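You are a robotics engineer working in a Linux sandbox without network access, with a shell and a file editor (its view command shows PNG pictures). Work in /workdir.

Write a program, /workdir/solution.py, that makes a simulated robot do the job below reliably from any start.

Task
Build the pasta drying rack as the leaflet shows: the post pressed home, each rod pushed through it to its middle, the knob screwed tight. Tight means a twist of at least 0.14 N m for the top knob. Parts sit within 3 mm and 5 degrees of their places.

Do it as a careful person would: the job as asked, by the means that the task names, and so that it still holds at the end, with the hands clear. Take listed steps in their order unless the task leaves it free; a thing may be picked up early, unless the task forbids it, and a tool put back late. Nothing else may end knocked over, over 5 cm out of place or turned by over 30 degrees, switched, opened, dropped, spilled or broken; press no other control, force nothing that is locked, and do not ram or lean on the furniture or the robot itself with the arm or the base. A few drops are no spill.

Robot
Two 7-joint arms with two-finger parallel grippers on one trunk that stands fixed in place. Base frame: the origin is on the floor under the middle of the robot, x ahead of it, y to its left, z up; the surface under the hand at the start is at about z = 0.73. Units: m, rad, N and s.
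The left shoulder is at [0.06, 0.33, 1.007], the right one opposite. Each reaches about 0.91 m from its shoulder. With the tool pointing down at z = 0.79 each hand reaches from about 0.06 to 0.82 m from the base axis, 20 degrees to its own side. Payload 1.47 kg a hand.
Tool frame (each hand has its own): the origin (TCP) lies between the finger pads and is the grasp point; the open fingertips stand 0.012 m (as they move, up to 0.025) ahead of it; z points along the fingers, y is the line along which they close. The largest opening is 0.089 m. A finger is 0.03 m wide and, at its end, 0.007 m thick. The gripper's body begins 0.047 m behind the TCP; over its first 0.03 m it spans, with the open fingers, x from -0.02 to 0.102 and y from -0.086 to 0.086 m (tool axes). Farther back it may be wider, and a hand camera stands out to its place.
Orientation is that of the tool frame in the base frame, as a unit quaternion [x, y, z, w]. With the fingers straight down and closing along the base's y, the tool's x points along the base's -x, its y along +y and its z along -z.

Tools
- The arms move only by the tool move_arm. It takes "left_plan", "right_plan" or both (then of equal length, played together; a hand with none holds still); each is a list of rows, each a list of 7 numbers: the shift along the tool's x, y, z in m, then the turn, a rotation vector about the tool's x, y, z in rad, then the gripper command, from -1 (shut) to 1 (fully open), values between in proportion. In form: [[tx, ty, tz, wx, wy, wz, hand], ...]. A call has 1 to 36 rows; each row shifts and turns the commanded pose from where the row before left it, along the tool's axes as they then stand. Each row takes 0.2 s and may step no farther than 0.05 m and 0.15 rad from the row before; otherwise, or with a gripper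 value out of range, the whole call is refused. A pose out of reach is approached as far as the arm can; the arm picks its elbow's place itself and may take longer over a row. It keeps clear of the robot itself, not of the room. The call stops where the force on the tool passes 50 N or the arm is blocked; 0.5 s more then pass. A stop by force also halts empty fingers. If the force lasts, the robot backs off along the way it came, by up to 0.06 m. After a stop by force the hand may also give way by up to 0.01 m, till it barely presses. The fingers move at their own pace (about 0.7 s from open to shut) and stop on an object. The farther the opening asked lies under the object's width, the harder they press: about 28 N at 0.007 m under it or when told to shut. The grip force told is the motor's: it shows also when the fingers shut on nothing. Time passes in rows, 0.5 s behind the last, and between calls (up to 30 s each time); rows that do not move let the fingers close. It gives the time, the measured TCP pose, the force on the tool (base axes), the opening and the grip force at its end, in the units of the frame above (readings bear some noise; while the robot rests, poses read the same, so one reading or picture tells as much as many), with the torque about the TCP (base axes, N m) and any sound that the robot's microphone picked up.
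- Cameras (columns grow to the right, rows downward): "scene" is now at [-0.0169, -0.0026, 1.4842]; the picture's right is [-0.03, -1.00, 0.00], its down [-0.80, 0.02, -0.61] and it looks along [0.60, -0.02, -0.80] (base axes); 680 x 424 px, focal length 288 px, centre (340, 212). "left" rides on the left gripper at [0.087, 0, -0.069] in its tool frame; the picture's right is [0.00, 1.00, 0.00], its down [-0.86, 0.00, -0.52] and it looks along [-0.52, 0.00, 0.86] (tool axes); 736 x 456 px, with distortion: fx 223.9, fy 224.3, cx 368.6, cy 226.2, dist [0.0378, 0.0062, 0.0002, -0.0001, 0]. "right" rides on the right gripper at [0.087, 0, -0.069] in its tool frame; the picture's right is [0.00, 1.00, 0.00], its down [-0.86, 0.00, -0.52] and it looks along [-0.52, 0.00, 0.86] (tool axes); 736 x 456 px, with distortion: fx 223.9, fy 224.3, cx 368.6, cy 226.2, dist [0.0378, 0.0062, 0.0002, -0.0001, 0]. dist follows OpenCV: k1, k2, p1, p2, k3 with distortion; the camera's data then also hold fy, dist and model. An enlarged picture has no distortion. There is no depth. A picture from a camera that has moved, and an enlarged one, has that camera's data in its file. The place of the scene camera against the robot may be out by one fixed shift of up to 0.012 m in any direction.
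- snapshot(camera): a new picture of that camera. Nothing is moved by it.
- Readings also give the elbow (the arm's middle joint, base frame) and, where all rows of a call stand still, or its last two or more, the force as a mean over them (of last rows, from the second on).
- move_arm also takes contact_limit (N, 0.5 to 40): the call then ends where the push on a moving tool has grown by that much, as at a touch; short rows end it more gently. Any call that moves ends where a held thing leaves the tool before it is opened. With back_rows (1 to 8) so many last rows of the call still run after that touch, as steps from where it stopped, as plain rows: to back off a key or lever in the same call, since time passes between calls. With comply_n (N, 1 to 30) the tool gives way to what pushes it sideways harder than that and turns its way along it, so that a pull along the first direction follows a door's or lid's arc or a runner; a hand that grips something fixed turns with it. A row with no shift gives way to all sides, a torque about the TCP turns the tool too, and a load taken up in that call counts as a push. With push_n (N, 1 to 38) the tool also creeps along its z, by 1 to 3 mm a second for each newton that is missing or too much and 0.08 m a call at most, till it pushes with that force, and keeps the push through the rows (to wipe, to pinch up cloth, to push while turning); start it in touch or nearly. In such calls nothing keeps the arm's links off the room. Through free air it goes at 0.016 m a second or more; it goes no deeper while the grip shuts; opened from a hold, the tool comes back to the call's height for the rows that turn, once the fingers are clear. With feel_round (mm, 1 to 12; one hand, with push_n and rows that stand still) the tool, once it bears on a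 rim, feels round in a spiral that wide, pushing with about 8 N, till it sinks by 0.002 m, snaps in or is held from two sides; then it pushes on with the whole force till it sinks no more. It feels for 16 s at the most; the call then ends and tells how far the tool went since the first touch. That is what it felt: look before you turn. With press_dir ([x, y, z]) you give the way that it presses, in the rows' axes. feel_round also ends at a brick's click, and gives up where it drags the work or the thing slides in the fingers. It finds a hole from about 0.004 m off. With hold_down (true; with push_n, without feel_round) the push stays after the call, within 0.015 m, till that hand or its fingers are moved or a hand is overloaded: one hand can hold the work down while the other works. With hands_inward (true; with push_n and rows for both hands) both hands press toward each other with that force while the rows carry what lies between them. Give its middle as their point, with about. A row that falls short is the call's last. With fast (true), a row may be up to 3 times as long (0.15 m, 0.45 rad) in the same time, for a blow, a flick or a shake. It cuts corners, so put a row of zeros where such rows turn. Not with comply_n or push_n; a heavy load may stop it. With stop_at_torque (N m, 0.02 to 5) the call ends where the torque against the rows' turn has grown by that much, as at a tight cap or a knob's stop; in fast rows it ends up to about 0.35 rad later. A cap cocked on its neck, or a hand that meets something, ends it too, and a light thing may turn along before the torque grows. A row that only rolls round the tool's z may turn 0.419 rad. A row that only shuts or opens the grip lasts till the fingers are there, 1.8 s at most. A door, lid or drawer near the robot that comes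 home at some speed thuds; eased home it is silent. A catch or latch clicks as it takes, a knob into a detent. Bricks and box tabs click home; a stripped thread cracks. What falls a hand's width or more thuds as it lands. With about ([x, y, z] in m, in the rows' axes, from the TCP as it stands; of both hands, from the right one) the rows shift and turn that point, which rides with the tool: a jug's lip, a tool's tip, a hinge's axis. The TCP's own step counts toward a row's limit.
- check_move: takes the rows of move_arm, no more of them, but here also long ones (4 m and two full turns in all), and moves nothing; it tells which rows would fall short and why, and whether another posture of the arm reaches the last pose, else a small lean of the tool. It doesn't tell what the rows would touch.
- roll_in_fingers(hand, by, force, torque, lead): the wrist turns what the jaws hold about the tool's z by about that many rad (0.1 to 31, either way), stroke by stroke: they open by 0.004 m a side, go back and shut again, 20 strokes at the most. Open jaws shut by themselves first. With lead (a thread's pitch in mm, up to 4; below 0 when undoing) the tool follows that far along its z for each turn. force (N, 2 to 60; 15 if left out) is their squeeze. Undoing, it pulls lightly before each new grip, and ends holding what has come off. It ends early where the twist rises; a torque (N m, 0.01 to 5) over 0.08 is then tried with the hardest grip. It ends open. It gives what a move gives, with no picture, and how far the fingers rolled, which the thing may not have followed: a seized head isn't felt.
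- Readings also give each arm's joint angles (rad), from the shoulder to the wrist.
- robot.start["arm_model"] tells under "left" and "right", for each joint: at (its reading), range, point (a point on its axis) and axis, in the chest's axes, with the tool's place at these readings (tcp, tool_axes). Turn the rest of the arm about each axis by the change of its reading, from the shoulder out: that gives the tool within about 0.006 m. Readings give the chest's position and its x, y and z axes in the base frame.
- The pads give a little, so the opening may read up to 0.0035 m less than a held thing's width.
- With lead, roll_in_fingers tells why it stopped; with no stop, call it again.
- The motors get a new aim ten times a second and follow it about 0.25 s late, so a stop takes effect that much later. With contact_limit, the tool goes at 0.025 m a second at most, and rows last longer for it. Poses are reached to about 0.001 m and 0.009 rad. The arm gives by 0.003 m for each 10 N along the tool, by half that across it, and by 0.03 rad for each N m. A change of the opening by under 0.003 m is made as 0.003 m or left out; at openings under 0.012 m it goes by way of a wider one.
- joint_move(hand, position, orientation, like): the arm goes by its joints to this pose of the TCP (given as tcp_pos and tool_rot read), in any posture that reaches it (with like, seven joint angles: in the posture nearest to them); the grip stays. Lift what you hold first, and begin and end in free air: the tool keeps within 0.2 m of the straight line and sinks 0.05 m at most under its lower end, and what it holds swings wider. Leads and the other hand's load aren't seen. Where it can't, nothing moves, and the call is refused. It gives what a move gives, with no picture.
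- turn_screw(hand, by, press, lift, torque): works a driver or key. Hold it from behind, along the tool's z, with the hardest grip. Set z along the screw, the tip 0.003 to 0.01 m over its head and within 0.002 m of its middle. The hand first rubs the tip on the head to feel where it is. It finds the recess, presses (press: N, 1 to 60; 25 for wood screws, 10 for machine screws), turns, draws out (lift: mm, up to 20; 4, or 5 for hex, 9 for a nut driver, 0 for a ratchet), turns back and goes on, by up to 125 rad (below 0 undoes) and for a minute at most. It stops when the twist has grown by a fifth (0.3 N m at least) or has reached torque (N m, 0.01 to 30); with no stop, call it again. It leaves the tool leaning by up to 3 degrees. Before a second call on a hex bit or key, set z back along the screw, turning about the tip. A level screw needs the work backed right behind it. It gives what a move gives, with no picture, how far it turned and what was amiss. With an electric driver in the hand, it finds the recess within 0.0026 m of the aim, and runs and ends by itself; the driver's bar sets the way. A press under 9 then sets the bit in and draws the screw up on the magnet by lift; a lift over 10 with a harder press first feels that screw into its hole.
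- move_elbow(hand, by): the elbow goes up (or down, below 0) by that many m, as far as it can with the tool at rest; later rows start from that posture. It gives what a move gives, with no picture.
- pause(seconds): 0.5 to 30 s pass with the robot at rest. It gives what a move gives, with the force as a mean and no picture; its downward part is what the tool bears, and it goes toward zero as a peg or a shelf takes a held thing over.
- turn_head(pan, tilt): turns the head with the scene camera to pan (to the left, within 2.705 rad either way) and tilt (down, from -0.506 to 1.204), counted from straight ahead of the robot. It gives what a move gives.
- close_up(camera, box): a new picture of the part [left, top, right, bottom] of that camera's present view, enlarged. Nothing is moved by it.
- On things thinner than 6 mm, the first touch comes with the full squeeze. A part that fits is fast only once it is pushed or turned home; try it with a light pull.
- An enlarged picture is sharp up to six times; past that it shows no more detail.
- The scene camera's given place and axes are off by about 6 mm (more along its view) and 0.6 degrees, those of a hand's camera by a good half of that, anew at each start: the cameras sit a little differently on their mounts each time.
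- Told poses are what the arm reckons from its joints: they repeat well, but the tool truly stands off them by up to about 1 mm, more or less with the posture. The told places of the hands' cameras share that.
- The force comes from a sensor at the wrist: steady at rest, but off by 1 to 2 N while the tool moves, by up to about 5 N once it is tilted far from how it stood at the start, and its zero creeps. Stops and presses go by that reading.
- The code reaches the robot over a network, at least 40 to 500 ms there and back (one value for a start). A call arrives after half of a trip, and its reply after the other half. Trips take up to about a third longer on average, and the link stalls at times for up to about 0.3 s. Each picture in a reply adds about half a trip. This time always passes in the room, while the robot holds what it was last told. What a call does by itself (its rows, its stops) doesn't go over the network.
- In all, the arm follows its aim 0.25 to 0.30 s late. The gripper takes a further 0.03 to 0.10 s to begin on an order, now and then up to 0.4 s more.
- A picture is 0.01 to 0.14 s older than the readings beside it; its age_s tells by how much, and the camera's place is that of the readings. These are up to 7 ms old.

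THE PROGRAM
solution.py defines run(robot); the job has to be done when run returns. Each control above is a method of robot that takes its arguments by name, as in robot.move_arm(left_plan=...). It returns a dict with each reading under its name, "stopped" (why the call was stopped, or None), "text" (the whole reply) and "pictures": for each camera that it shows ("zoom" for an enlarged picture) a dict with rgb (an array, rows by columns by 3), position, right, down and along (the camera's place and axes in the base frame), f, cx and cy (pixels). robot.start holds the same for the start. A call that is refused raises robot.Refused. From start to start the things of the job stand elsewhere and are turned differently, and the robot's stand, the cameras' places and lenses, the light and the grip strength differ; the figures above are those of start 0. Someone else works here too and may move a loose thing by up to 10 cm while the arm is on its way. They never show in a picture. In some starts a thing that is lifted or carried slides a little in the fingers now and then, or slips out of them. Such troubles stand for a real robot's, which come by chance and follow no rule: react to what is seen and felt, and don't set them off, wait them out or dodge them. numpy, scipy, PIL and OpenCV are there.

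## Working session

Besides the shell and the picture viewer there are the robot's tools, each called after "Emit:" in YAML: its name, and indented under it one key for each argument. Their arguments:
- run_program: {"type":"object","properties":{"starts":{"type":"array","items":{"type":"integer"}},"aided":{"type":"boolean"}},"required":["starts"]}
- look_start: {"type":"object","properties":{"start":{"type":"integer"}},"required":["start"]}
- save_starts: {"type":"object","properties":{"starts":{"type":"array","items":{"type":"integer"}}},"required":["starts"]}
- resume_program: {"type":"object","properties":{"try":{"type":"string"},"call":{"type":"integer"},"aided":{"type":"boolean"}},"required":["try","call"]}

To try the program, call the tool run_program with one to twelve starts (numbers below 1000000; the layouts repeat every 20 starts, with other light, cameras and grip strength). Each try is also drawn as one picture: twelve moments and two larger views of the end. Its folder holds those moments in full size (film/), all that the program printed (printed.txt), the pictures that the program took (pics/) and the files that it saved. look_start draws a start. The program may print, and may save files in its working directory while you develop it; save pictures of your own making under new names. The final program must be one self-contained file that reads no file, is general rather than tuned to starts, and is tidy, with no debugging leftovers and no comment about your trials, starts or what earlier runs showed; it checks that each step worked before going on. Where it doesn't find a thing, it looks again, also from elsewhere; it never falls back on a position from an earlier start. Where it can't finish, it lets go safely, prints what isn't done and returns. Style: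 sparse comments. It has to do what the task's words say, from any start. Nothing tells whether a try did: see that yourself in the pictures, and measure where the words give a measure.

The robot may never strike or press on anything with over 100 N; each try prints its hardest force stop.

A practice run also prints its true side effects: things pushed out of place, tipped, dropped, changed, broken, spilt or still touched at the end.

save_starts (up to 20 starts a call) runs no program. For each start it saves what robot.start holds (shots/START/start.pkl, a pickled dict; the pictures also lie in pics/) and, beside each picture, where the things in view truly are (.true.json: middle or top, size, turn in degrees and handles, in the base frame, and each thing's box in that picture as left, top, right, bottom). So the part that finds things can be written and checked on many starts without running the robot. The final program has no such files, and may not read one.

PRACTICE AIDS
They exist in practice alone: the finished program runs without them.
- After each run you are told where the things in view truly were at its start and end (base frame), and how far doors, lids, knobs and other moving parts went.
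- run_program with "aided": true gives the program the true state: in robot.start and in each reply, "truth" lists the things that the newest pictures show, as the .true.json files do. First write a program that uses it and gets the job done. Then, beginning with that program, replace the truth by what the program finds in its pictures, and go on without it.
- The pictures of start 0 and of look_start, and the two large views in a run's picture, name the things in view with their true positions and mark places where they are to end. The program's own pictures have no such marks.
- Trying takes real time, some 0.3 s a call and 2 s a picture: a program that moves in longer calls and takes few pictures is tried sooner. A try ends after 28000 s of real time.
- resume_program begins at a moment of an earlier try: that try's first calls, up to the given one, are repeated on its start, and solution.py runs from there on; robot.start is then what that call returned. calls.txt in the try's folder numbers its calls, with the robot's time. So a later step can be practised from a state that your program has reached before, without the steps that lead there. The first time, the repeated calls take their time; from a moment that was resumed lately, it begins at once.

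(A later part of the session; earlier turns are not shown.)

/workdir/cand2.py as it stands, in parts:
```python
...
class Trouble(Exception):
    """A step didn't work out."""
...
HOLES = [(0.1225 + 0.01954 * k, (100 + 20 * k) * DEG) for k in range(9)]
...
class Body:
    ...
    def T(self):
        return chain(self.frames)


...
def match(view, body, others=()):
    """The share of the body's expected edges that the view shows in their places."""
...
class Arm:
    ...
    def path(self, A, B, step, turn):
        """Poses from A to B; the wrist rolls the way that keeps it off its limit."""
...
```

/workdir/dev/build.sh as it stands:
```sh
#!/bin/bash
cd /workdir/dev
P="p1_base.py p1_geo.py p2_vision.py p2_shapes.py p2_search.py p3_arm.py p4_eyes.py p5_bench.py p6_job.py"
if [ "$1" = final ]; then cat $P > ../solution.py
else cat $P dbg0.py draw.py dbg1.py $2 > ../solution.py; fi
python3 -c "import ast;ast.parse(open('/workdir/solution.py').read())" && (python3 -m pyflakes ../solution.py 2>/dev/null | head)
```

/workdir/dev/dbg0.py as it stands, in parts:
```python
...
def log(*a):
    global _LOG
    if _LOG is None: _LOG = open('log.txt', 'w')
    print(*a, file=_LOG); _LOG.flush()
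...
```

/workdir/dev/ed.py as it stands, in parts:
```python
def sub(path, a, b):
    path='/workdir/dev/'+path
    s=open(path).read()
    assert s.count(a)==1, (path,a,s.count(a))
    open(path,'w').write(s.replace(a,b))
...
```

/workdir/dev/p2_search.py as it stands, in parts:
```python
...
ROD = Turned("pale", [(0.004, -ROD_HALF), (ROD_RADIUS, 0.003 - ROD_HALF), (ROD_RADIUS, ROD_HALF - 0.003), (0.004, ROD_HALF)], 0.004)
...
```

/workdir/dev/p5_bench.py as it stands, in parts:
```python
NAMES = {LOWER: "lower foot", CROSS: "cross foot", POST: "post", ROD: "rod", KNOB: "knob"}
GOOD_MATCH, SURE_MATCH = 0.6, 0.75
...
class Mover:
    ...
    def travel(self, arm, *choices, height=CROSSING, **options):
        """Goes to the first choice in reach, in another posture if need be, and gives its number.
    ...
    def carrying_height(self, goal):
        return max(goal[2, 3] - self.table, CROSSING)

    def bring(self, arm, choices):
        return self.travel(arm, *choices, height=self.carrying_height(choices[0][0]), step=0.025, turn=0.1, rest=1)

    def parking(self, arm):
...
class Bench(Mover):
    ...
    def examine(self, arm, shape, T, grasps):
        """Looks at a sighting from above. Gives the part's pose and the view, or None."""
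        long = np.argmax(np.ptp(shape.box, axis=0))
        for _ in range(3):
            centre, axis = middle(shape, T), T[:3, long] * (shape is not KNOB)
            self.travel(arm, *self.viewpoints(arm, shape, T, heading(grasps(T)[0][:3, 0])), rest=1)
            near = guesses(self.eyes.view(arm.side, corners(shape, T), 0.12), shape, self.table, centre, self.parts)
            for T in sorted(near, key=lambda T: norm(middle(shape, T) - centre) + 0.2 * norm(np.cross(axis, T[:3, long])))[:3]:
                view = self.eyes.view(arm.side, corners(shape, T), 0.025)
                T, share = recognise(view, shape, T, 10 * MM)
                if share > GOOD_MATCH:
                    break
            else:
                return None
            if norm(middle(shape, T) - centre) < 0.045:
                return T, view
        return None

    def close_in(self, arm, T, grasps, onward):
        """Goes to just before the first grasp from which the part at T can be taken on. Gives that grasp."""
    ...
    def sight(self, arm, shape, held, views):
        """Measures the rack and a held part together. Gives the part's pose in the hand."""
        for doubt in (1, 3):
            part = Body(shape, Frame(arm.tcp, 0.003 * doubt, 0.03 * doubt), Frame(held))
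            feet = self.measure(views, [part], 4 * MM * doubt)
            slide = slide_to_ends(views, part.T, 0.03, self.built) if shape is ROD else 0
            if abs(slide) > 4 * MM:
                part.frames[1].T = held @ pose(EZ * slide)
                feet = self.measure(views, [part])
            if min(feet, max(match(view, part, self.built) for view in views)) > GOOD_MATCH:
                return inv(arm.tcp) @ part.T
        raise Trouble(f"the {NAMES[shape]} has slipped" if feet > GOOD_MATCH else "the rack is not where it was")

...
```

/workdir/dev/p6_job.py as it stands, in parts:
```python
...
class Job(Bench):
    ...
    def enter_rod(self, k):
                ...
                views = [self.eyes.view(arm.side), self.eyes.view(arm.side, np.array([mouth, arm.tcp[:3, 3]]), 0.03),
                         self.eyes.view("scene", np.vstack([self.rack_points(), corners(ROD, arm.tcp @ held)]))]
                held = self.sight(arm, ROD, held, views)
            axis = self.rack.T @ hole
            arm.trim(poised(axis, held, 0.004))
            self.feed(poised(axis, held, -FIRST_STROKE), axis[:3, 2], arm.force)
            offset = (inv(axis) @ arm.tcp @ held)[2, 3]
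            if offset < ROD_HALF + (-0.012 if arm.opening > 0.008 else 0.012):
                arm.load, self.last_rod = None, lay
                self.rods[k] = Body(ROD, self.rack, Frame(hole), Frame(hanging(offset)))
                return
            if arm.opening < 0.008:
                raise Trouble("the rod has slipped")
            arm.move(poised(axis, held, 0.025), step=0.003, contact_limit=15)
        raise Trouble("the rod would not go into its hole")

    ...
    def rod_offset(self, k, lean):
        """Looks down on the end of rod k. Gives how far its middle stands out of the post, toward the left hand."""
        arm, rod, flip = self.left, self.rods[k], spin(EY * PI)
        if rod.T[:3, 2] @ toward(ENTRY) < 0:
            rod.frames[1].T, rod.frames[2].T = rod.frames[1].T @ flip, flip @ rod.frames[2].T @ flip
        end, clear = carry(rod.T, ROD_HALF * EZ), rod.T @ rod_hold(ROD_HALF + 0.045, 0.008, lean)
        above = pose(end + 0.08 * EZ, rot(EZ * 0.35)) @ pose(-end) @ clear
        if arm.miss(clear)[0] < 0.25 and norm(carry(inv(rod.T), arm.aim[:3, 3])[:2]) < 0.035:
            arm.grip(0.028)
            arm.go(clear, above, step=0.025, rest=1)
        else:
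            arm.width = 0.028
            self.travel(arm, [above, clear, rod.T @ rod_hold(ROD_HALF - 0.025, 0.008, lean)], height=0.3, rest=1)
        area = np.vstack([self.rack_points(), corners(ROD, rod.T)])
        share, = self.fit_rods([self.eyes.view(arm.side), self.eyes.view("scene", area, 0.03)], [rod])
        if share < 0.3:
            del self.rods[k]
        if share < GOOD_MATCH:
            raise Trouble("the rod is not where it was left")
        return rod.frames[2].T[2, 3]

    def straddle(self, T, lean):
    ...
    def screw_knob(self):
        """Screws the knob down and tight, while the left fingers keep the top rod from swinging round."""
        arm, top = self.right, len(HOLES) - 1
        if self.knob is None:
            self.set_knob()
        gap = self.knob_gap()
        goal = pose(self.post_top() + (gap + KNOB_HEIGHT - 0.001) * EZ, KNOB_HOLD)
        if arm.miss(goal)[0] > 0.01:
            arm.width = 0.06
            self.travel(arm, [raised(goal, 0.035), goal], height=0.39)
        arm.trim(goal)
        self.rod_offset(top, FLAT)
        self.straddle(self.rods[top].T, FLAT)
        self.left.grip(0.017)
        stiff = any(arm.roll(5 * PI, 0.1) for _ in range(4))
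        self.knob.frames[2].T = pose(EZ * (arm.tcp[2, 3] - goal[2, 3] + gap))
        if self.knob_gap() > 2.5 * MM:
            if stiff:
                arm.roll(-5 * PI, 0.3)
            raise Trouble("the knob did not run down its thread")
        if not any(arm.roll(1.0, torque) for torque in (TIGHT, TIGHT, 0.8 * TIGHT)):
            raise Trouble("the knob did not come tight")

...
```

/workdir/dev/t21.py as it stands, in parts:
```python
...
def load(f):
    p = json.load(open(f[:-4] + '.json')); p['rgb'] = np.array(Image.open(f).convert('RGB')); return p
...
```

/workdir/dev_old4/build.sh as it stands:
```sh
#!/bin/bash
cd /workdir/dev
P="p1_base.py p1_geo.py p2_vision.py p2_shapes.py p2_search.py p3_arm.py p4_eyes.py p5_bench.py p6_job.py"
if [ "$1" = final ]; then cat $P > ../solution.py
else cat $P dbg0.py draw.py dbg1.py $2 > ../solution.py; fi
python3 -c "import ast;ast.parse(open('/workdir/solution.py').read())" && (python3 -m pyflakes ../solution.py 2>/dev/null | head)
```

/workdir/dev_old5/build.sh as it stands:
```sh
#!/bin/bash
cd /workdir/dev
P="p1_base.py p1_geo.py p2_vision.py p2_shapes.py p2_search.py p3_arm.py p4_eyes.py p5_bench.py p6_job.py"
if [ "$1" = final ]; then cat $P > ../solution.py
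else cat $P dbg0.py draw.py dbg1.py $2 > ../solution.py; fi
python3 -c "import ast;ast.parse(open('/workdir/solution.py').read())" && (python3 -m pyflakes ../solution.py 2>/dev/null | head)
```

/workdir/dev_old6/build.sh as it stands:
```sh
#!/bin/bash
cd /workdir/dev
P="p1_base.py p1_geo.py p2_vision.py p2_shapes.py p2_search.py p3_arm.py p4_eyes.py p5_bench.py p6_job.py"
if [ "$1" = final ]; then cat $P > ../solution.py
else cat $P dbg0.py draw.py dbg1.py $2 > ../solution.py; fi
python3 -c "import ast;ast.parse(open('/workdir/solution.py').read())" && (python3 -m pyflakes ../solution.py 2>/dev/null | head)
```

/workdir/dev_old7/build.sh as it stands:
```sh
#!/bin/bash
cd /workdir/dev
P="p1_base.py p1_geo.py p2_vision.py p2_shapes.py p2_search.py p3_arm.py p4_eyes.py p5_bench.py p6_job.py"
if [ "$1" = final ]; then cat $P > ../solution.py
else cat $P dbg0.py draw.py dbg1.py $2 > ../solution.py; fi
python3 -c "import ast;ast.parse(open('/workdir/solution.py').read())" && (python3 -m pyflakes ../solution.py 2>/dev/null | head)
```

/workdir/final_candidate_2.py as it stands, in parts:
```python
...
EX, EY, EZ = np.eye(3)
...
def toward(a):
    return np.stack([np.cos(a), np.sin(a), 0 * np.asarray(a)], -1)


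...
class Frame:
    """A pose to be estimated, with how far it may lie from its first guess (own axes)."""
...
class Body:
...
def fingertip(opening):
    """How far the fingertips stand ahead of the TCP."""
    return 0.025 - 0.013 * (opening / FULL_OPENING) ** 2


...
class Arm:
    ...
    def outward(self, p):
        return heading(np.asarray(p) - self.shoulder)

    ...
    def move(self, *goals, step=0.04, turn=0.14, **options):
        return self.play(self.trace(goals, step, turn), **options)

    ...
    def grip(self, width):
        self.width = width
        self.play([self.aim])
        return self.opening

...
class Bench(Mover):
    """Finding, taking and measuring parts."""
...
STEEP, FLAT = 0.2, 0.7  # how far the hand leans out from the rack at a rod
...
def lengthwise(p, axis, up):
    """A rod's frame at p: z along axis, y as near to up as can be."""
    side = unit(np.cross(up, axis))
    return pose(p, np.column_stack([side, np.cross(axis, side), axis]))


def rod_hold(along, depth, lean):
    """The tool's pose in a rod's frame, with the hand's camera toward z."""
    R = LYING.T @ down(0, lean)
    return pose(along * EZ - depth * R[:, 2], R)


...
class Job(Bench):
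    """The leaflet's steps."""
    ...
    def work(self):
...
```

View /workdir/m.png

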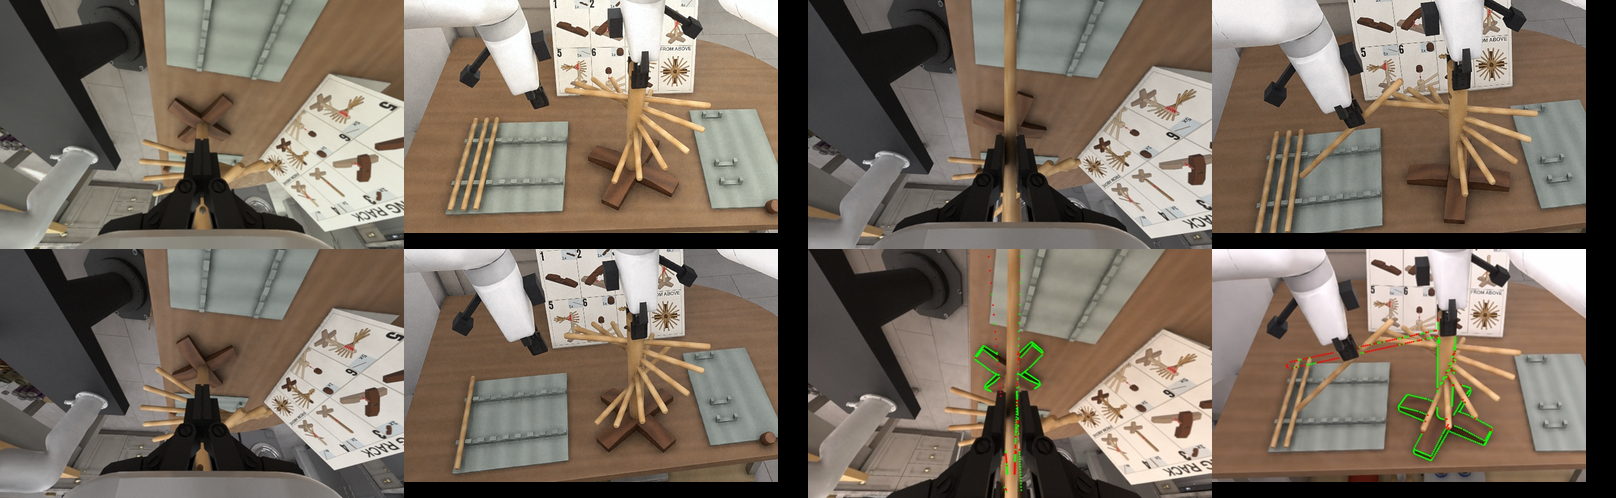

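```bash
cd /workdir && cat dev/ed.py && python3 - <<'EOF'
import sys; sys.path.insert(0,'dev')
from ed import sub
sub('p5_bench.py','''        """Measures the rack and a held part together. Gives the part's pose in the hand."""
''','''        """Measures the rack and a held part together. Gives the part's pose in the hand."""
        overall = np.mean if shape is ROD else np.max  # a rod that has swung in the fingers still looks straight from the hand
''')
sub('p5_bench.py','''            if min(feet, max(match(view, part, self.built) for view in views)) > GOOD_MATCH:
''','''            if min(feet, overall([match(view, part, self.built) for view in views])) > GOOD_MATCH:
''')
sub('p5_bench.py','''        return self.travel(arm, *choices, height=self.carrying_height(choices[0][0]), step=0.025, turn=0.1, rest=1)
''','''        number = self.travel(arm, *choices, height=self.carrying_height(choices[0][0]), step=0.025, turn=0.1, rest=1)
        if arm.opening < 0.005:
            raise Trouble(f"the {NAMES[arm.load.shape]} has slipped out")
        return number
''')
sub('p5_bench.py','''        self.last_rod = None

''','''        self.last_rod = self.missed_rod = None

''')
sub('p6_job.py','''        if share < 0.3:
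            del self.rods[k]
        if share < GOOD_MATCH:
            raise Trouble("the rod is not where it was left")
        return rod.frames[2].T[2, 3]
''','''        if share > GOOD_MATCH:
            self.missed_rod = None
            return rod.frames[2].T[2, 3]
        if share < 0.3 or rod is self.missed_rod:
            del self.rods[k]
            self.last_rod = None
        self.missed_rod = rod
        raise Trouble("the rod is not where it was left")
''')
sub('p6_job.py','''arm, top = self.right, len(HOLES) - 1''','''arm, top = self.right, max(self.rods)''')
EOF
grep -n "bring(" dev/p*.py; sed -n 53,104p dev/p6_job.py; python3 -c "
import json; print(json.load(open('runs/043_start260/pics/000_left.json'))['position'])"
```

```text
def sub(path, a, b):
    path='/workdir/dev/'+path
    s=open(path).read()
    assert s.count(a)==1, (path,a,s.count(a))
    open(path,'w').write(s.replace(a,b))
def cut(path, start, end, new):
    path='/workdir/dev/'+path
    s=open(path).read()
    assert s.count(start)==1,(start,s.count(start))
    i=s.index(start); j=s.index(end,i+1)
    open(path,'w').write(s[:i]+new+s[j:])
dev/p5_bench.py:83:    def bring(self, arm, choices):
dev/p6_job.py:61:        self.bring(giver, [[meeting @ inv(held)]])
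dev/p6_job.py:97:        goal = goals[self.bring(arm, [[raised(goal, z) @ inv(held) for z in (0.06, 0)] for goal in goals])]
dev/p6_job.py:148:        seat = inv(self.rack.T) @ goals[self.bring(arm, [[raised(goal, z) @ inv(held) for z in (0.06, 0)] for goal in goals])]
dev/p6_job.py:171:        seat = seats(held)[self.bring(arm, onward(held))]
dev/p6_job.py:273:        self.bring(arm, onward(held))
dev/p6_job.py:443:        self.bring(arm, [[holding(0.035), holding(0.0)]])
    def hand_over(self, giver):
        """Passes a foot that lay on its side or back to the other hand, which takes it by its top. Gives that hand."""
        taker, shape, held = self.other(giver), giver.load.shape, giver.load.T
        held = held if held[0, 0] > 0 else held @ spin(EZ * PI)
        grasp = pose((-0.045, 0, 0.027), down(0))
        top = toward(taker.sign * (PI - np.arccos(np.clip(-held[2, 2], -1, 1)) / 2))
        meeting = pose((0.42 - 0.2 * top[0], 0, self.table + 0.26), np.column_stack([EZ, np.cross(top, EZ), top]))
        self.park(taker)
        self.bring(giver, [[meeting @ inv(held)]])
        taker.width, T = FULL_OPENING, giver.tcp @ held
        self.travel(taker, backed(T @ grasp, 0.08), height=0.2, rest=1)
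        T = taker.tcp @ self.in_hand(taker, shape, inv(taker.tcp) @ T)
        if not self.take(taker, shape, T, T @ grasp):
            raise Trouble(f"the {NAMES[shape]} could not be passed over")
        taker.source = pose([*giver.source[:2, 3], self.table + grasp[2, 3]], down(heading(giver.source[:3, 0])))
        self.let_go(giver)
        giver.move(backed(giver.aim, 0.06))
        self.park(giver)
        return taker

    def find_foot(self, shape):
        self.park(*self.arms)
        T = next(self.sightings(self.right, shape), None)
        if T is None:
            raise Trouble(f"no {NAMES[shape]} was found")
        return T

    def pick_foot(self, shape, near, wish=None):
        """Gets a foot into a hand, right side up. Gives that hand and the foot's pose in it."""
        arm = self.left if near[1, 3] > 0.03 else self.right
        if self.pick(arm, shape, lambda T: self.foot_grasps(arm, T, wish), FULL_OPENING)[2, 2] > -0.7:
            arm = self.hand_over(arm)
        return arm, arm.load.T

    def set_lower_foot(self):
        """Lays the lower foot where both hands reach it and the rods will have room."""
        T = self.find_foot(LOWER)
        cells, room = self.bare_spots(0.17, Body(LOWER, Frame(T)))
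        left, right = (norm((cells - arm.shoulder)[:, :2], axis=1) for arm in self.arms)
        strain = 0.7 * np.maximum(np.maximum(left, right) - 0.58, 0) + 3 * np.maximum(right - 0.6, 0)
        spot = cells[np.argmax(room - strain - 0.15 * norm(cells - T[:3, 3], axis=1))]
        yaw = ENTRY - HOLES[0][1]
        arm, held = self.pick_foot(LOWER, T, yaw)
        goals = self.facing_out(arm, held, [pose(spot, rot(EZ * (yaw + flip))) for flip in (0, PI)])
        goal = goals[self.bring(arm, [[raised(goal, z) @ inv(held) for z in (0.06, 0)] for goal in goals])]
        held = self.in_hand(arm, LOWER, held)
        arm.go(raised(goal, 0.03) @ inv(held), step=0.01, contact_limit=8)
        self.lower(arm, (goal @ inv(held))[2, 3] - 0.008)
        T = levelled(arm.tcp @ held)
        self.let_go(arm)
        self.calibrate(T)

[0.4889, 0.3299, 1.0871]
```

```bash
cd /workdir && cat > dev/x13.py <<'EOF'

# practice harness: some rods are gripped askew while the program takes them to sit straight; in some runs one is let fall before its hole
def _run(robot):
    job = Job(robot)
    rs = np.random.RandomState(int(abs(robot.start['left_tcp_pos'][0] * 1e4 + robot.start['pictures']['scene']['rgb'].sum())) % 100000)
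    plain = norm(np.subtract(robot.start['pictures']['left']['position'], [0.4889, 0.3299, 1.0871])) < 0.0015
    ks = [] if plain else sorted(rs.choice(9, 4, replace=False))
    todo = {int(k): (float(rs.choice([-0.7, -0.7, -0.5, -0.35, -0.2, -0.1, 0.12, 0.25])), float(rs.choice([0, -0.05, 0.04]))) for k in ks}
    drop = [] if plain or rs.rand() < 0.4 else [int(rs.randint(5, 9))]
    print('harness: swings', todo, 'drop', drop)
    _pick = Bench.pick
    def pick(self, arm, shape, grasps, opening, *onward):
        if shape is not ROD or len(self.rods) not in todo:
            return _pick(self, arm, shape, grasps, opening, *onward)
        swing, along = todo.pop(len(self.rods))
        log('  TEST SWING', len(self.rods), swing, along)
        def frame(T):
            return lengthwise(T[:3, 3], T[:3, 2] * np.sign(T[:3, 2] @ toward(self.left.outward(T[:3, 3]) + 0.5)), EZ)
        def hold(along, lean):
            return rod_hold(along, fingertip(0.019) - (0.0107 - 0.015 * abs(np.sin(lean))) / np.cos(lean), lean)
        held = _pick(self, arm, shape, lambda T: [frame(T) @ hold(a, STEEP + swing) for a in (along, along + 0.02, along - 0.02)], opening)
        arm.source = frame(arm.tcp @ held) @ hold(0, STEEP)
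        arm.load = Body(ROD, Frame(inv(hold(0, STEEP))))
        return arm.load.T
    Bench.pick = pick
    _feed = Job.feed
    def feed(self, goal, axis, zero):
        if drop and self.left.load and len(self.rods) == drop[0]:
            log('  TEST DROP', drop.pop())
            self.left.grip(0.028); self.left.grip(0)
            self.left.move(goal, step=0.01)
            return
        _feed(self, goal, axis, zero)
    Job.feed = feed
    _steps = Job.steps
    if not plain:
        Job.steps = lambda self: list(_steps(self))[:14]
    job.work()
EOF
dev/build.sh dev x13.py
```

```text
(no output)
```

Emit:
run_program:
  starts: [260,270,271,272,274,275,277,278,279,281,282,283]

```text
start 260: the program ran to its end; ended at 1456 s after 777 calls; force stops 0; side effects: none; picture: runs/045_start260/film.png
truly, at the start (base frame, m): lower rack foot middle [0.62, -0.104, 0.745], turned -96.0 degrees; notched cross foot middle [0.637, -0.468, 0.751], turned 111.0 degrees; drying rod middle [0.59, 0.364, 0.754], turned 0.0 degrees; drying rod middle [0.59, 0.334, 0.754], turned 0.0 degrees; drying rod middle [0.59, 0.304, 0.754], turned 0.0 degrees; drying rod middle [0.59, 0.274, 0.754], turned 0.0 degrees; drying rod middle [0.59, 0.244, 0.754], turned 0.0 degrees; drying rod middle [0.59, 0.214, 0.754], turned 0.0 degrees; drying rod middle [0.59, 0.186, 0.754], turned 0.0 degrees; drying rod middle [0.59, 0.154, 0.754], turned 0.0 degrees; drying rod middle [0.59, 0.124, 0.754], turned 0.0 degrees; drilled post middle [0.608, -0.307, 0.762], turned -90.0 degrees; top knob middle [0.426, -0.388, 0.75], turned 50.0 degrees; rod board middle [0.59, 0.245, 0.741], turned -90.0 degrees; post board middle [0.605, -0.345, 0.744], turned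 -90.0 degrees
truly, at the end (base frame, m): lower rack foot middle [0.542, -0.069, 0.745], turned 15.0 degrees; notched cross foot middle [0.542, -0.069, 0.745], turned 14.0 degrees; drying rod middle [0.542, -0.071, 1.038], turned 97.0 degrees; drying rod middle [0.542, -0.069, 1.018], turned 76.0 degrees; drying rod middle [0.542, -0.069, 0.999], turned 56.0 degrees; drying rod middle [0.542, -0.069, 0.979], turned 36.0 degrees; drying rod middle [0.542, -0.069, 0.96], turned 16.0 degrees; drying rod middle [0.541, -0.069, 0.94], turned -4.0 degrees; drying rod middle [0.542, -0.069, 0.921], turned -24.0 degrees; drying rod middle [0.542, -0.069, 0.901], turned -44.0 degrees; drying rod middle [0.542, -0.069, 0.882], turned -64.0 degrees; drilled post middle [0.542, -0.069, 0.903], turned -165.0 degrees; top knob middle [0.542, -0.069, 1.076], turned 8.0 degrees; post board middle [0.605, -0.347, 0.744], turned -90.0 degrees; rod board middle [0.59, 0.244, 0.741], turned -90.0 degrees
harness: swings {} drop []
rod 5: the rod has slipped
the rack is built

start 270: the program ran to its end; ended at 1066 s after 719 calls; force stops 0; side effects: none; picture: runs/045_start270/film.png
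truly, at the start (base frame, m): lower rack foot middle [0.622, -0.063, 0.745], turned -86.0 degrees; notched cross foot middle [0.645, -0.4, 0.753], turned -90.0 degrees; drying rod middle [0.59, 0.364, 0.754], turned 0.0 degrees; drying rod middle [0.59, 0.334, 0.754], turned 0.0 degrees; drying rod middle [0.59, 0.304, 0.754], turned 0.0 degrees; drying rod middle [0.59, 0.274, 0.754], turned 0.0 degrees; drying rod middle [0.59, 0.244, 0.754], turned 0.0 degrees; drying rod middle [0.59, 0.214, 0.754], turned 0.0 degrees; drying rod middle [0.59, 0.186, 0.754], turned 0.0 degrees; drying rod middle [0.59, 0.154, 0.754], turned 0.0 degrees; drying rod middle [0.59, 0.124, 0.754], turned 0.0 degrees; drilled post middle [0.608, -0.307, 0.762], turned -90.0 degrees; top knob middle [0.66, -0.479, 0.745], turned -152.0 degrees; rod board middle [0.59, 0.245, 0.741], turned -90.0 degrees; post board middle [0.605, -0.345, 0.744], turned -90.0 degrees
truly, at the end (base frame, m): lower rack foot middle [0.512, -0.061, 0.745], turned -165.0 degrees; notched cross foot middle [0.512, -0.061, 0.745], turned -164.0 degrees; drying rod middle [0.511, -0.061, 1.038], turned 95.0 degrees; drying rod middle [0.512, -0.062, 1.018], turned 75.0 degrees; drying rod middle [0.512, -0.06, 0.999], turned 56.0 degrees; drying rod middle [0.512, -0.061, 0.979], turned 36.0 degrees; drying rod middle [0.512, -0.061, 0.96], turned 16.0 degrees; drying rod middle [0.512, -0.061, 0.94], turned -3.0 degrees; drying rod middle [0.512, -0.061, 0.921], turned -23.0 degrees; drying rod middle [0.512, -0.061, 0.901], turned -43.0 degrees; drying rod middle [0.512, -0.062, 0.882], turned -63.0 degrees; drilled post middle [0.512, -0.061, 0.903], turned -164.0 degrees; top knob middle [0.66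, -0.479, 0.745], turned -152.0 degrees; post board middle [0.605, -0.345, 0.744], turned -90.0 degrees; rod board middle [0.59, 0.244, 0.741], turned -90.0 degrees
harness: swings {1: (-0.5, -0.05), 2: (-0.35, 0.0), 6: (-0.1, 0.04), 8: (-0.2, -0.05)} drop [8]
rod 9: the rod is not where it was left
rod 9: the rod is not where it was left
the rack is built

start 271: the program ran to its end; ended at 1057 s after 710 calls; force stops 0; side effects: none; picture: runs/045_start271/film.png
truly, at the start (base frame, m): lower rack foot middle [0.567, -0.08, 0.745], turned -87.0 degrees; notched cross foot middle [0.54, -0.473, 0.751], turned 158.0 degrees; drying rod middle [0.54, 0.364, 0.754], turned 0.0 degrees; drying rod middle [0.54, 0.334, 0.754], turned 0.0 degrees; drying rod middle [0.54, 0.304, 0.754], turned 0.0 degrees; drying rod middle [0.54, 0.274, 0.754], turned 0.0 degrees; drying rod middle [0.54, 0.244, 0.754], turned 0.0 degrees; drying rod middle [0.54, 0.214, 0.754], turned 0.0 degrees; drying rod middle [0.54, 0.186, 0.754], turned 0.0 degrees; drying rod middle [0.54, 0.154, 0.754], turned 0.0 degrees; drying rod middle [0.54, 0.124, 0.754], turned 0.0 degrees; drilled post middle [0.558, -0.307, 0.762], turned -90.0 degrees; top knob middle [0.375, -0.398, 0.75], turned -111.0 degrees; rod board middle [0.54, 0.245, 0.741], turned -90.0 degrees; post board middle [0.555, -0.345, 0.744], turned -90.0 degrees
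truly, at the end (base frame, m): lower rack foot middle [0.498, -0.065, 0.745], turned -164.0 degrees; notched cross foot middle [0.498, -0.065, 0.745], turned 17.0 degrees; drying rod middle [0.498, -0.066, 1.038], turned 96.0 degrees; drying rod middle [0.498, -0.066, 1.018], turned 76.0 degrees; drying rod middle [0.498, -0.066, 0.999], turned 55.0 degrees; drying rod middle [0.498, -0.065, 0.979], turned 35.0 degrees; drying rod middle [0.498, -0.065, 0.96], turned 15.0 degrees; drying rod middle [0.498, -0.065, 0.94], turned -6.0 degrees; drying rod middle [0.497, -0.065, 0.921], turned -26.0 degrees; drying rod middle [0.498, -0.066, 0.901], turned -46.0 degrees; drying rod middle [0.498, -0.066, 0.882], turned -66.0 degrees; drilled post middle [0.498, -0.065, 0.903], turned -164.0 degrees; top knob middle [0.375, -0.398, 0.75], turned -111.0 degrees; post board middle [0.555, -0.345, 0.744], turned -90.0 degrees; rod board middle [0.54, 0.245, 0.741], turned -90.0 degrees
harness: swings {1: (-0.7, 0.0), 3: (-0.1, 0.04), 4: (-0.1, -0.05), 7: (0.12, -0.05)} drop [6]
rod 7: the rod is not where it was left
rod 7: the rod is not where it was left
the rack is built

start 272: the program ran to its end; ended at 1284 s after 774 calls; force stops 0; side effects: none; picture: runs/045_start272/film.png
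truly, at the start (base frame, m): lower rack foot middle [0.64, -0.055, 0.745], turned -92.0 degrees; notched cross foot middle [0.679, -0.447, 0.753], turned 70.0 degrees; drying rod middle [0.59, 0.364, 0.754], turned 0.0 degrees; drying rod middle [0.59, 0.334, 0.754], turned 0.0 degrees; drying rod middle [0.59, 0.304, 0.754], turned 0.0 degrees; drying rod middle [0.59, 0.274, 0.754], turned 0.0 degrees; drying rod middle [0.59, 0.244, 0.754], turned 0.0 degrees; drying rod middle [0.59, 0.214, 0.754], turned 0.0 degrees; drying rod middle [0.59, 0.186, 0.754], turned 0.0 degrees; drying rod middle [0.59, 0.154, 0.754], turned 0.0 degrees; drying rod middle [0.59, 0.124, 0.754], turned 0.0 degrees; drilled post middle [0.597, -0.318, 0.762], turned -89.0 degrees; top knob middle [0.475, -0.377, 0.753], turned -41.0 degrees; rod board middle [0.59, 0.245, 0.741], turned -90.0 degrees
truly, at the end (base frame, m): lower rack foot middle [0.542, -0.059, 0.745], turned -165.0 degrees; notched cross foot middle [0.542, -0.059, 0.745], turned 16.0 degrees; drying rod middle [0.542, -0.06, 1.038], turned 96.0 degrees; drying rod middle [0.543, -0.059, 1.018], turned 76.0 degrees; drying rod middle [0.542, -0.06, 0.999], turned 55.0 degrees; drying rod middle [0.542, -0.059, 0.979], turned 35.0 degrees; drying rod middle [0.542, -0.059, 0.96], turned 15.0 degrees; drying rod middle [0.542, -0.059, 0.94], turned -5.0 degrees; drying rod middle [0.542, -0.059, 0.921], turned -25.0 degrees; drying rod middle [0.542, -0.059, 0.901], turned -45.0 degrees; drying rod middle [0.543, -0.06, 0.882], turned -62.0 degrees; drilled post middle [0.542, -0.059, 0.903], turned -164.0 degrees; top knob middle [0.475, -0.378, 0.753], turned -41.0 degrees; post board middle [0.594, -0.357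, 0.744], turned -89.0 degrees; rod board middle [0.59, 0.244, 0.741], turned -90.0 degrees
harness: swings {0: (-0.1, 0.04), 1: (-0.1, -0.05), 2: (-0.7, 0.04), 6: (0.12, 0.0)} drop [7]
rod 8: the rod has slipped
rod 8: the rod is not where it was left
rod 8: the rod is not where it was left
the rack is built

start 274: the program ran to its end; ended at 1204 s after 645 calls; force stops 0; side effects: none; picture: runs/045_start274/film.png
truly, at the start (base frame, m): lower rack foot middle [0.566, -0.053, 0.745], turned -173.0 degrees; notched cross foot middle [0.647, -0.483, 0.75], turned 104.0 degrees; drying rod middle [0.54, 0.364, 0.754], turned 0.0 degrees; drying rod middle [0.54, 0.334, 0.754], turned 0.0 degrees; drying rod middle [0.54, 0.304, 0.754], turned 0.0 degrees; drying rod middle [0.54, 0.274, 0.754], turned 0.0 degrees; drying rod middle [0.54, 0.244, 0.754], turned 0.0 degrees; drying rod middle [0.54, 0.214, 0.754], turned 0.0 degrees; drying rod middle [0.54, 0.186, 0.754], turned 0.0 degrees; drying rod middle [0.54, 0.154, 0.754], turned 0.0 degrees; drying rod middle [0.54, 0.124, 0.754], turned 0.0 degrees; drilled post middle [0.558, -0.307, 0.762], turned -90.0 degrees; top knob middle [0.485, -0.48, 0.745], turned 71.0 degrees; rod board middle [0.54, 0.245, 0.741], turned -90.0 degrees; post board middle [0.555, -0.345, 0.744], turned -90.0 degrees
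truly, at the end (base frame, m): lower rack foot middle [0.516, -0.05, 0.745], turned 17.0 degrees; notched cross foot middle [0.516, -0.05, 0.745], turned 18.0 degrees; drying rod middle [0.516, -0.05, 1.038], turned 98.0 degrees; drying rod middle [0.516, -0.05, 1.018], turned 76.0 degrees; drying rod middle [0.516, -0.05, 0.999], turned 56.0 degrees; drying rod middle [0.516, -0.05, 0.979], turned 36.0 degrees; drying rod middle [0.516, -0.05, 0.96], turned 16.0 degrees; drying rod middle [0.516, -0.05, 0.94], turned -4.0 degrees; drying rod middle [0.516, -0.05, 0.921], turned -24.0 degrees; drying rod middle [0.516, -0.05, 0.901], turned -44.0 degrees; drying rod middle [0.516, -0.05, 0.882], turned -64.0 degrees; drilled post middle [0.516, -0.05, 0.903], turned -163.0 degrees; top knob middle [0.485, -0.48, 0.745], turned 71.0 degrees; post board middle [0.555, -0.345, 0.744], turned -90.0 degrees; rod board middle [0.54, 0.244, 0.741], turned -90.0 degrees
harness: swings {0: (-0.2, 0.0), 1: (0.25, 0.0), 2: (-0.35, -0.05), 3: (-0.2, 0.04)} drop []
the rack is built

start 275: the program ran to its end; ended at 1223 s after 792 calls; force stops 0; side effects: none; picture: runs/045_start275/film.png
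truly, at the start (base frame, m): lower rack foot middle [0.569, -0.064, 0.745], turned -91.0 degrees; notched cross foot middle [0.563, -0.482, 0.751], turned -133.0 degrees; drying rod middle [0.54, 0.364, 0.754], turned 0.0 degrees; drying rod middle [0.54, 0.334, 0.754], turned 0.0 degrees; drying rod middle [0.54, 0.304, 0.754], turned 0.0 degrees; drying rod middle [0.54, 0.274, 0.754], turned 0.0 degrees; drying rod middle [0.54, 0.244, 0.754], turned 0.0 degrees; drying rod middle [0.54, 0.214, 0.754], turned 0.0 degrees; drying rod middle [0.54, 0.186, 0.754], turned 0.0 degrees; drying rod middle [0.54, 0.154, 0.754], turned 0.0 degrees; drying rod middle [0.54, 0.124, 0.754], turned 0.0 degrees; drilled post middle [0.558, -0.307, 0.762], turned -90.0 degrees; top knob middle [0.484, -0.251, 0.753], turned -62.0 degrees; rod board middle [0.54, 0.245, 0.741], turned -90.0 degrees; post board middle [0.555, -0.345, 0.744], turned -90.0 degrees
truly, at the end (base frame, m): lower rack foot middle [0.477, -0.046, 0.745], turned -166.0 degrees; notched cross foot middle [0.477, -0.046, 0.745], turned -167.0 degrees; drying rod middle [0.477, -0.047, 1.038], turned 95.0 degrees; drying rod middle [0.477, -0.047, 1.018], turned 75.0 degrees; drying rod middle [0.476, -0.047, 0.999], turned 55.0 degrees; drying rod middle [0.476, -0.047, 0.979], turned 34.0 degrees; drying rod middle [0.476, -0.047, 0.96], turned 14.0 degrees; drying rod middle [0.475, -0.046, 0.94], turned -6.0 degrees; drying rod middle [0.475, -0.046, 0.921], turned -26.0 degrees; drying rod middle [0.477, -0.046, 0.901], turned -45.0 degrees; drying rod middle [0.477, -0.046, 0.882], turned -65.0 degrees; drilled post middle [0.477, -0.046, 0.903], turned -166.0 degrees; top knob middle [0.484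, -0.251, 0.753], turned -62.0 degrees; post board middle [0.555, -0.345, 0.744], turned -90.0 degrees; rod board middle [0.54, 0.245, 0.741], turned -90.0 degrees
harness: swings {2: (-0.7, 0.0), 3: (-0.1, -0.05), 6: (0.25, -0.05), 8: (-0.35, -0.05)} drop [7]
rod 8: the rod is not where it was left
rod 8: the rod is not where it was left
rod 8: the left hand fell short by 0.272 m (stopped in row 7 (left hand): the held thing left the tool; the commanded pose is now the measured one)
the rack is built

start 277: the program ran to its end; ended at 1088 s after 708 calls; force stops 0; side effects: none; picture: runs/045_start277/film.png
truly, at the start (base frame, m): lower rack foot middle [0.56, -0.045, 0.745], turned -101.0 degrees; notched cross foot middle [0.595, -0.4, 0.753], turned -90.0 degrees; drying rod middle [0.54, 0.364, 0.754], turned 0.0 degrees; drying rod middle [0.54, 0.334, 0.754], turned 0.0 degrees; drying rod middle [0.54, 0.304, 0.754], turned 0.0 degrees; drying rod middle [0.54, 0.274, 0.754], turned 0.0 degrees; drying rod middle [0.54, 0.244, 0.754], turned 0.0 degrees; drying rod middle [0.54, 0.214, 0.754], turned 0.0 degrees; drying rod middle [0.54, 0.186, 0.754], turned 0.0 degrees; drying rod middle [0.54, 0.154, 0.754], turned 0.0 degrees; drying rod middle [0.54, 0.124, 0.754], turned 0.0 degrees; drilled post middle [0.558, -0.307, 0.762], turned -90.0 degrees; top knob middle [0.488, -0.483, 0.745], turned 154.0 degrees; rod board middle [0.54, 0.245, 0.741], turned -90.0 degrees; post board middle [0.555, -0.345, 0.744], turned -90.0 degrees
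truly, at the end (base frame, m): lower rack foot middle [0.515, -0.056, 0.745], turned 16.0 degrees; notched cross foot middle [0.515, -0.056, 0.745], turned -163.0 degrees; drying rod middle [0.515, -0.056, 1.018], turned 76.0 degrees; drying rod middle [0.515, -0.057, 1.038], turned 96.0 degrees; drying rod middle [0.514, -0.057, 0.999], turned 56.0 degrees; drying rod middle [0.514, -0.057, 0.979], turned 35.0 degrees; drying rod middle [0.515, -0.056, 0.96], turned 15.0 degrees; drying rod middle [0.514, -0.056, 0.94], turned -5.0 degrees; drying rod middle [0.515, -0.056, 0.921], turned -25.0 degrees; drying rod middle [0.515, -0.056, 0.901], turned -45.0 degrees; drying rod middle [0.515, -0.057, 0.882], turned -62.0 degrees; drilled post middle [0.515, -0.056, 0.903], turned -164.0 degrees; top knob middle [0.488, -0.483, 0.745], turned 154.0 degrees; post board middle [0.555, -0.346, 0.744], turned -90.0 degrees; rod board middle [0.54, 0.244, 0.741], turned -90.0 degrees
harness: swings {1: (-0.7, 0.04), 2: (-0.1, -0.05), 5: (0.25, 0.04), 6: (-0.2, -0.05)} drop [7]
rod 8: the rod is not where it was left
rod 8: the rod is not where it was left
the rack is built

start 278: the program ran to its end; ended at 900 s after 606 calls; force stops 0; side effects: none; picture: runs/045_start278/film.png
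truly, at the start (base frame, m): lower rack foot middle [0.573, -0.083, 0.745], turned -89.0 degrees; notched cross foot middle [0.484, -0.529, 0.745], turned 86.0 degrees; drying rod middle [0.54, 0.314, 0.754], turned 0.0 degrees; drying rod middle [0.54, 0.284, 0.754], turned 0.0 degrees; drying rod middle [0.54, 0.254, 0.754], turned 0.0 degrees; drying rod middle [0.54, 0.224, 0.754], turned 0.0 degrees; drying rod middle [0.54, 0.194, 0.754], turned 0.0 degrees; drying rod middle [0.54, 0.164, 0.754], turned 0.0 degrees; drying rod middle [0.54, 0.136, 0.754], turned 0.0 degrees; drying rod middle [0.54, 0.104, 0.754], turned 0.0 degrees; drying rod middle [0.54, 0.074, 0.754], turned 0.0 degrees; drilled post middle [0.558, -0.357, 0.762], turned -90.0 degrees; top knob middle [0.432, -0.417, 0.753], turned 143.0 degrees; rod board middle [0.54, 0.195, 0.741], turned -90.0 degrees; post board middle [0.555, -0.395, 0.744], turned -90.0 degrees; pasta rack leaflet middle [0.87, -0.115, 0.863], turned -90.0 degrees
truly, at the end (base frame, m): lower rack foot middle [0.484, -0.115, 0.745], turned -164.0 degrees; notched cross foot middle [0.484, -0.115, 0.745], turned 17.0 degrees; drying rod middle [0.483, -0.114, 1.038], turned 96.0 degrees; drying rod middle [0.484, -0.115, 1.018], turned 76.0 degrees; drying rod middle [0.484, -0.115, 0.999], turned 57.0 degrees; drying rod middle [0.484, -0.115, 0.979], turned 37.0 degrees; drying rod middle [0.484, -0.115, 0.96], turned 17.0 degrees; drying rod middle [0.484, -0.115, 0.94], turned -3.0 degrees; drying rod middle [0.483, -0.115, 0.921], turned -22.0 degrees; drying rod middle [0.484, -0.115, 0.901], turned -42.0 degrees; drying rod middle [0.484, -0.115, 0.882], turned -62.0 degrees; drilled post middle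 [0.484, -0.115, 0.903], turned -164.0 degrees; top knob middle [0.432, -0.419, 0.753], turned 144.0 degrees; post board middle [0.554, -0.396, 0.744], turned -90.0 degrees; rod board middle [0.54, 0.195, 0.741], turned -90.0 degrees
harness: swings {0: (0.12, -0.05), 3: (-0.7, -0.05), 5: (-0.35, -0.05), 8: (0.12, 0.04)} drop []
the rack is built

start 279: the program ran to its end; ended at 1208 s after 745 calls; force stops 0; side effects: none; picture: runs/045_start279/film.png
truly, at the start (base frame, m): lower rack foot middle [0.616, -0.032, 0.745], turned 97.0 degrees; notched cross foot middle [0.643, -0.417, 0.751], turned -130.0 degrees; drying rod middle [0.59, 0.414, 0.754], turned 0.0 degrees; drying rod middle [0.59, 0.384, 0.754], turned 0.0 degrees; drying rod middle [0.59, 0.354, 0.754], turned 0.0 degrees; drying rod middle [0.59, 0.324, 0.754], turned 0.0 degrees; drying rod middle [0.59, 0.294, 0.754], turned 0.0 degrees; drying rod middle [0.59, 0.264, 0.754], turned 0.0 degrees; drying rod middle [0.59, 0.236, 0.754], turned 0.0 degrees; drying rod middle [0.59, 0.204, 0.754], turned 0.0 degrees; drying rod middle [0.59, 0.174, 0.754], turned 0.0 degrees; drilled post middle [0.608, -0.257, 0.762], turned -90.0 degrees; top knob middle [0.426, -0.394, 0.75], turned -135.0 degrees; rod board middle [0.59, 0.295, 0.741], turned -90.0 degrees; post board middle [0.605, -0.295, 0.744], turned -90.0 degrees
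truly, at the end (base frame, m): lower rack foot middle [0.569, -0.002, 0.745], turned 15.0 degrees; notched cross foot middle [0.569, -0.002, 0.745], turned -164.0 degrees; drying rod middle [0.569, -0.003, 1.038], turned 95.0 degrees; drying rod middle [0.569, -0.002, 1.018], turned 76.0 degrees; drying rod middle [0.569, -0.002, 0.999], turned 56.0 degrees; drying rod middle [0.569, -0.002, 0.979], turned 35.0 degrees; drying rod middle [0.568, -0.002, 0.96], turned 15.0 degrees; drying rod middle [0.569, -0.002, 0.94], turned -5.0 degrees; drying rod middle [0.569, -0.002, 0.921], turned -25.0 degrees; drying rod middle [0.569, -0.002, 0.901], turned -45.0 degrees; drying rod middle [0.569, -0.002, 0.882], turned -63.0 degrees; drilled post middle [0.569, -0.002, 0.903], turned -165.0 degrees; top knob middle [0.426, -0.394, 0.75], turned -135.0 degrees; rod board middle [0.59, 0.295, 0.741], turned -90.0 degrees; post board middle [0.605, -0.295, 0.744], turned -90.0 degrees
harness: swings {0: (0.25, -0.05), 1: (-0.5, 0.04), 5: (0.25, -0.05), 7: (0.25, -0.05)} drop [7]
fit the cross foot: the right hand fell short by 0.322 m (stopped in row 6 (right hand): the held thing left the tool; the commanded pose is now the measured one)
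rod 8: the rod is not where it was left
rod 8: the rod is not where it was left
the rack is built

start 281: the program ran to its end; ended at 1140 s after 679 calls; force stops 0; side effects: none; picture: runs/045_start281/film.png
truly, at the start (base frame, m): lower rack foot middle [0.477, 0.029, 0.745], turned -97.0 degrees; notched cross foot middle [0.507, -0.374, 0.751], turned -54.0 degrees; drying rod middle [0.44, 0.464, 0.754], turned 0.0 degrees; drying rod middle [0.44, 0.434, 0.754], turned 0.0 degrees; drying rod middle [0.44, 0.404, 0.754], turned 0.0 degrees; drying rod middle [0.44, 0.374, 0.754], turned 0.0 degrees; drying rod middle [0.44, 0.344, 0.754], turned 0.0 degrees; drying rod middle [0.44, 0.314, 0.754], turned 0.0 degrees; drying rod middle [0.44, 0.286, 0.754], turned 0.0 degrees; drying rod middle [0.44, 0.254, 0.754], turned 0.0 degrees; drying rod middle [0.44, 0.224, 0.754], turned 0.0 degrees; drilled post middle [0.458, -0.207, 0.762], turned -90.0 degrees; top knob middle [0.289, -0.147, 0.753], turned -88.0 degrees; rod board middle [0.44, 0.345, 0.741], turned -90.0 degrees; pasta rack leaflet middle [0.77, 0.035, 0.863], turned -90.0 degrees; post board middle [0.455, -0.245, 0.744], turned -90.0 degrees
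truly, at the end (base frame, m): lower rack foot middle [0.492, 0.034, 0.745], turned 15.0 degrees; notched cross foot middle [0.492, 0.034, 0.745], turned -164.0 degrees; drying rod middle [0.491, 0.033, 1.038], turned 96.0 degrees; drying rod middle [0.491, 0.033, 1.018], turned 75.0 degrees; drying rod middle [0.491, 0.033, 0.999], turned 54.0 degrees; drying rod middle [0.491, 0.033, 0.979], turned 34.0 degrees; drying rod middle [0.491, 0.034, 0.96], turned 14.0 degrees; drying rod middle [0.491, 0.034, 0.94], turned -6.0 degrees; drying rod middle [0.491, 0.034, 0.921], turned -26.0 degrees; drying rod middle [0.492, 0.034, 0.901], turned -46.0 degrees; drying rod middle [0.492, 0.034, 0.882], turned -63.0 degrees; drilled post middle [0.492, 0.034, 0.903], turned -164.0 degrees; top knob middle [0.289, -0.147, 0.753], turned -88.0 degrees; rod board middle [0.44, 0.345, 0.741], turned -90.0 degrees; post board middle [0.455, -0.245, 0.744], turned -90.0 degrees
harness: swings {3: (-0.7, -0.05), 4: (-0.5, -0.05), 7: (-0.1, -0.05), 8: (-0.2, -0.05)} drop [8]
rod 9: the rod is not where it was left
the rack is built

start 282: the program ran to its end; ended at 962 s after 621 calls; force stops 0; side effects: none; picture: runs/045_start282/film.png
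truly, at the start (base frame, m): lower rack foot middle [0.663, -0.123, 0.745], turned -86.0 degrees; notched cross foot middle [0.614, -0.532, 0.751], turned -7.0 degrees; drying rod middle [0.64, 0.314, 0.754], turned 0.0 degrees; drying rod middle [0.64, 0.284, 0.754], turned 0.0 degrees; drying rod middle [0.64, 0.254, 0.754], turned 0.0 degrees; drying rod middle [0.64, 0.224, 0.754], turned 0.0 degrees; drying rod middle [0.64, 0.194, 0.754], turned 0.0 degrees; drying rod middle [0.64, 0.164, 0.754], turned 0.0 degrees; drying rod middle [0.64, 0.136, 0.754], turned 0.0 degrees; drying rod middle [0.64, 0.104, 0.754], turned 0.0 degrees; drying rod middle [0.64, 0.074, 0.754], turned 0.0 degrees; drilled post middle [0.658, -0.357, 0.762], turned -90.0 degrees; top knob middle [0.489, -0.472, 0.753], turned 137.0 degrees; post board middle [0.655, -0.395, 0.744], turned -90.0 degrees; rod board middle [0.64, 0.195, 0.741], turned -90.0 degrees
truly, at the end (base frame, m): lower rack foot middle [0.601, -0.106, 0.745], turned -165.0 degrees; notched cross foot middle [0.601, -0.106, 0.745], turned 16.0 degrees; drying rod middle [0.6, -0.107, 1.038], turned 96.0 degrees; drying rod middle [0.601, -0.106, 1.018], turned 76.0 degrees; drying rod middle [0.6, -0.107, 0.999], turned 57.0 degrees; drying rod middle [0.601, -0.106, 0.979], turned 36.0 degrees; drying rod middle [0.6, -0.106, 0.96], turned 15.0 degrees; drying rod middle [0.6, -0.106, 0.94], turned -4.0 degrees; drying rod middle [0.601, -0.106, 0.921], turned -24.0 degrees; drying rod middle [0.6, -0.106, 0.901], turned -44.0 degrees; drying rod middle [0.601, -0.107, 0.882], turned -64.0 degrees; drilled post middle [0.601, -0.106, 0.903], turned -164.0 degrees; top knob middle [0.488, -0.473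, 0.753], turned 137.0 degrees; post board middle [0.654, -0.397, 0.744], turned -90.0 degrees
harness: swings {3: (-0.1, -0.05), 5: (-0.1, 0.0), 6: (-0.2, -0.05), 7: (0.25, -0.05)} drop []
the rack is built

start 283: the program ran to its end; ended at 1062 s after 714 calls; force stops 0; side effects: none; picture: runs/045_start283/film.png
truly, at the start (base frame, m): lower rack foot middle [0.51, -0.071, 0.745], turned -92.0 degrees; notched cross foot middle [0.487, -0.474, 0.751], turned -166.0 degrees; drying rod middle [0.49, 0.364, 0.754], turned 0.0 degrees; drying rod middle [0.49, 0.334, 0.754], turned 0.0 degrees; drying rod middle [0.49, 0.304, 0.754], turned 0.0 degrees; drying rod middle [0.49, 0.274, 0.754], turned 0.0 degrees; drying rod middle [0.49, 0.244, 0.754], turned 0.0 degrees; drying rod middle [0.49, 0.214, 0.754], turned 0.0 degrees; drying rod middle [0.49, 0.186, 0.754], turned 0.0 degrees; drying rod middle [0.49, 0.154, 0.754], turned 0.0 degrees; drying rod middle [0.49, 0.124, 0.754], turned 0.0 degrees; drilled post middle [0.508, -0.307, 0.762], turned -90.0 degrees; top knob middle [0.402, -0.424, 0.753], turned -79.0 degrees; rod board middle [0.49, 0.245, 0.741], turned -90.0 degrees; post board middle [0.505, -0.345, 0.744], turned -90.0 degrees; pasta rack leaflet middle [0.82, -0.065, 0.863], turned -90.0 degrees
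truly, at the end (base frame, m): lower rack foot middle [0.49, -0.045, 0.745], turned -161.0 degrees; notched cross foot middle [0.49, -0.045, 0.745], turned -160.0 degrees; drying rod middle [0.491, -0.045, 1.038], turned 99.0 degrees; drying rod middle [0.49, -0.046, 1.018], turned 78.0 degrees; drying rod middle [0.49, -0.046, 0.999], turned 57.0 degrees; drying rod middle [0.49, -0.045, 0.979], turned 37.0 degrees; drying rod middle [0.491, -0.045, 0.96], turned 17.0 degrees; drying rod middle [0.491, -0.045, 0.94], turned -2.0 degrees; drying rod middle [0.49, -0.045, 0.921], turned -23.0 degrees; drying rod middle [0.491, -0.045, 0.901], turned -43.0 degrees; drying rod middle [0.49, -0.045, 0.882], turned -63.0 degrees; drilled post middle [0.49, -0.045, 0.903], turned -161.0 degrees; top knob middle [0.402, -0.424, 0.753], turned -79.0 degrees; post board middle [0.505, -0.345, 0.744], turned -90.0 degrees; rod board middle [0.49, 0.245, 0.741], turned -90.0 degrees
harness: swings {1: (-0.1, 0.04), 2: (-0.2, 0.04), 5: (-0.1, 0.0), 7: (0.12, -0.05)} drop [5]
rod 6: the rod is not where it was left
rod 6: the rod is not where it was left
the rack is built
```

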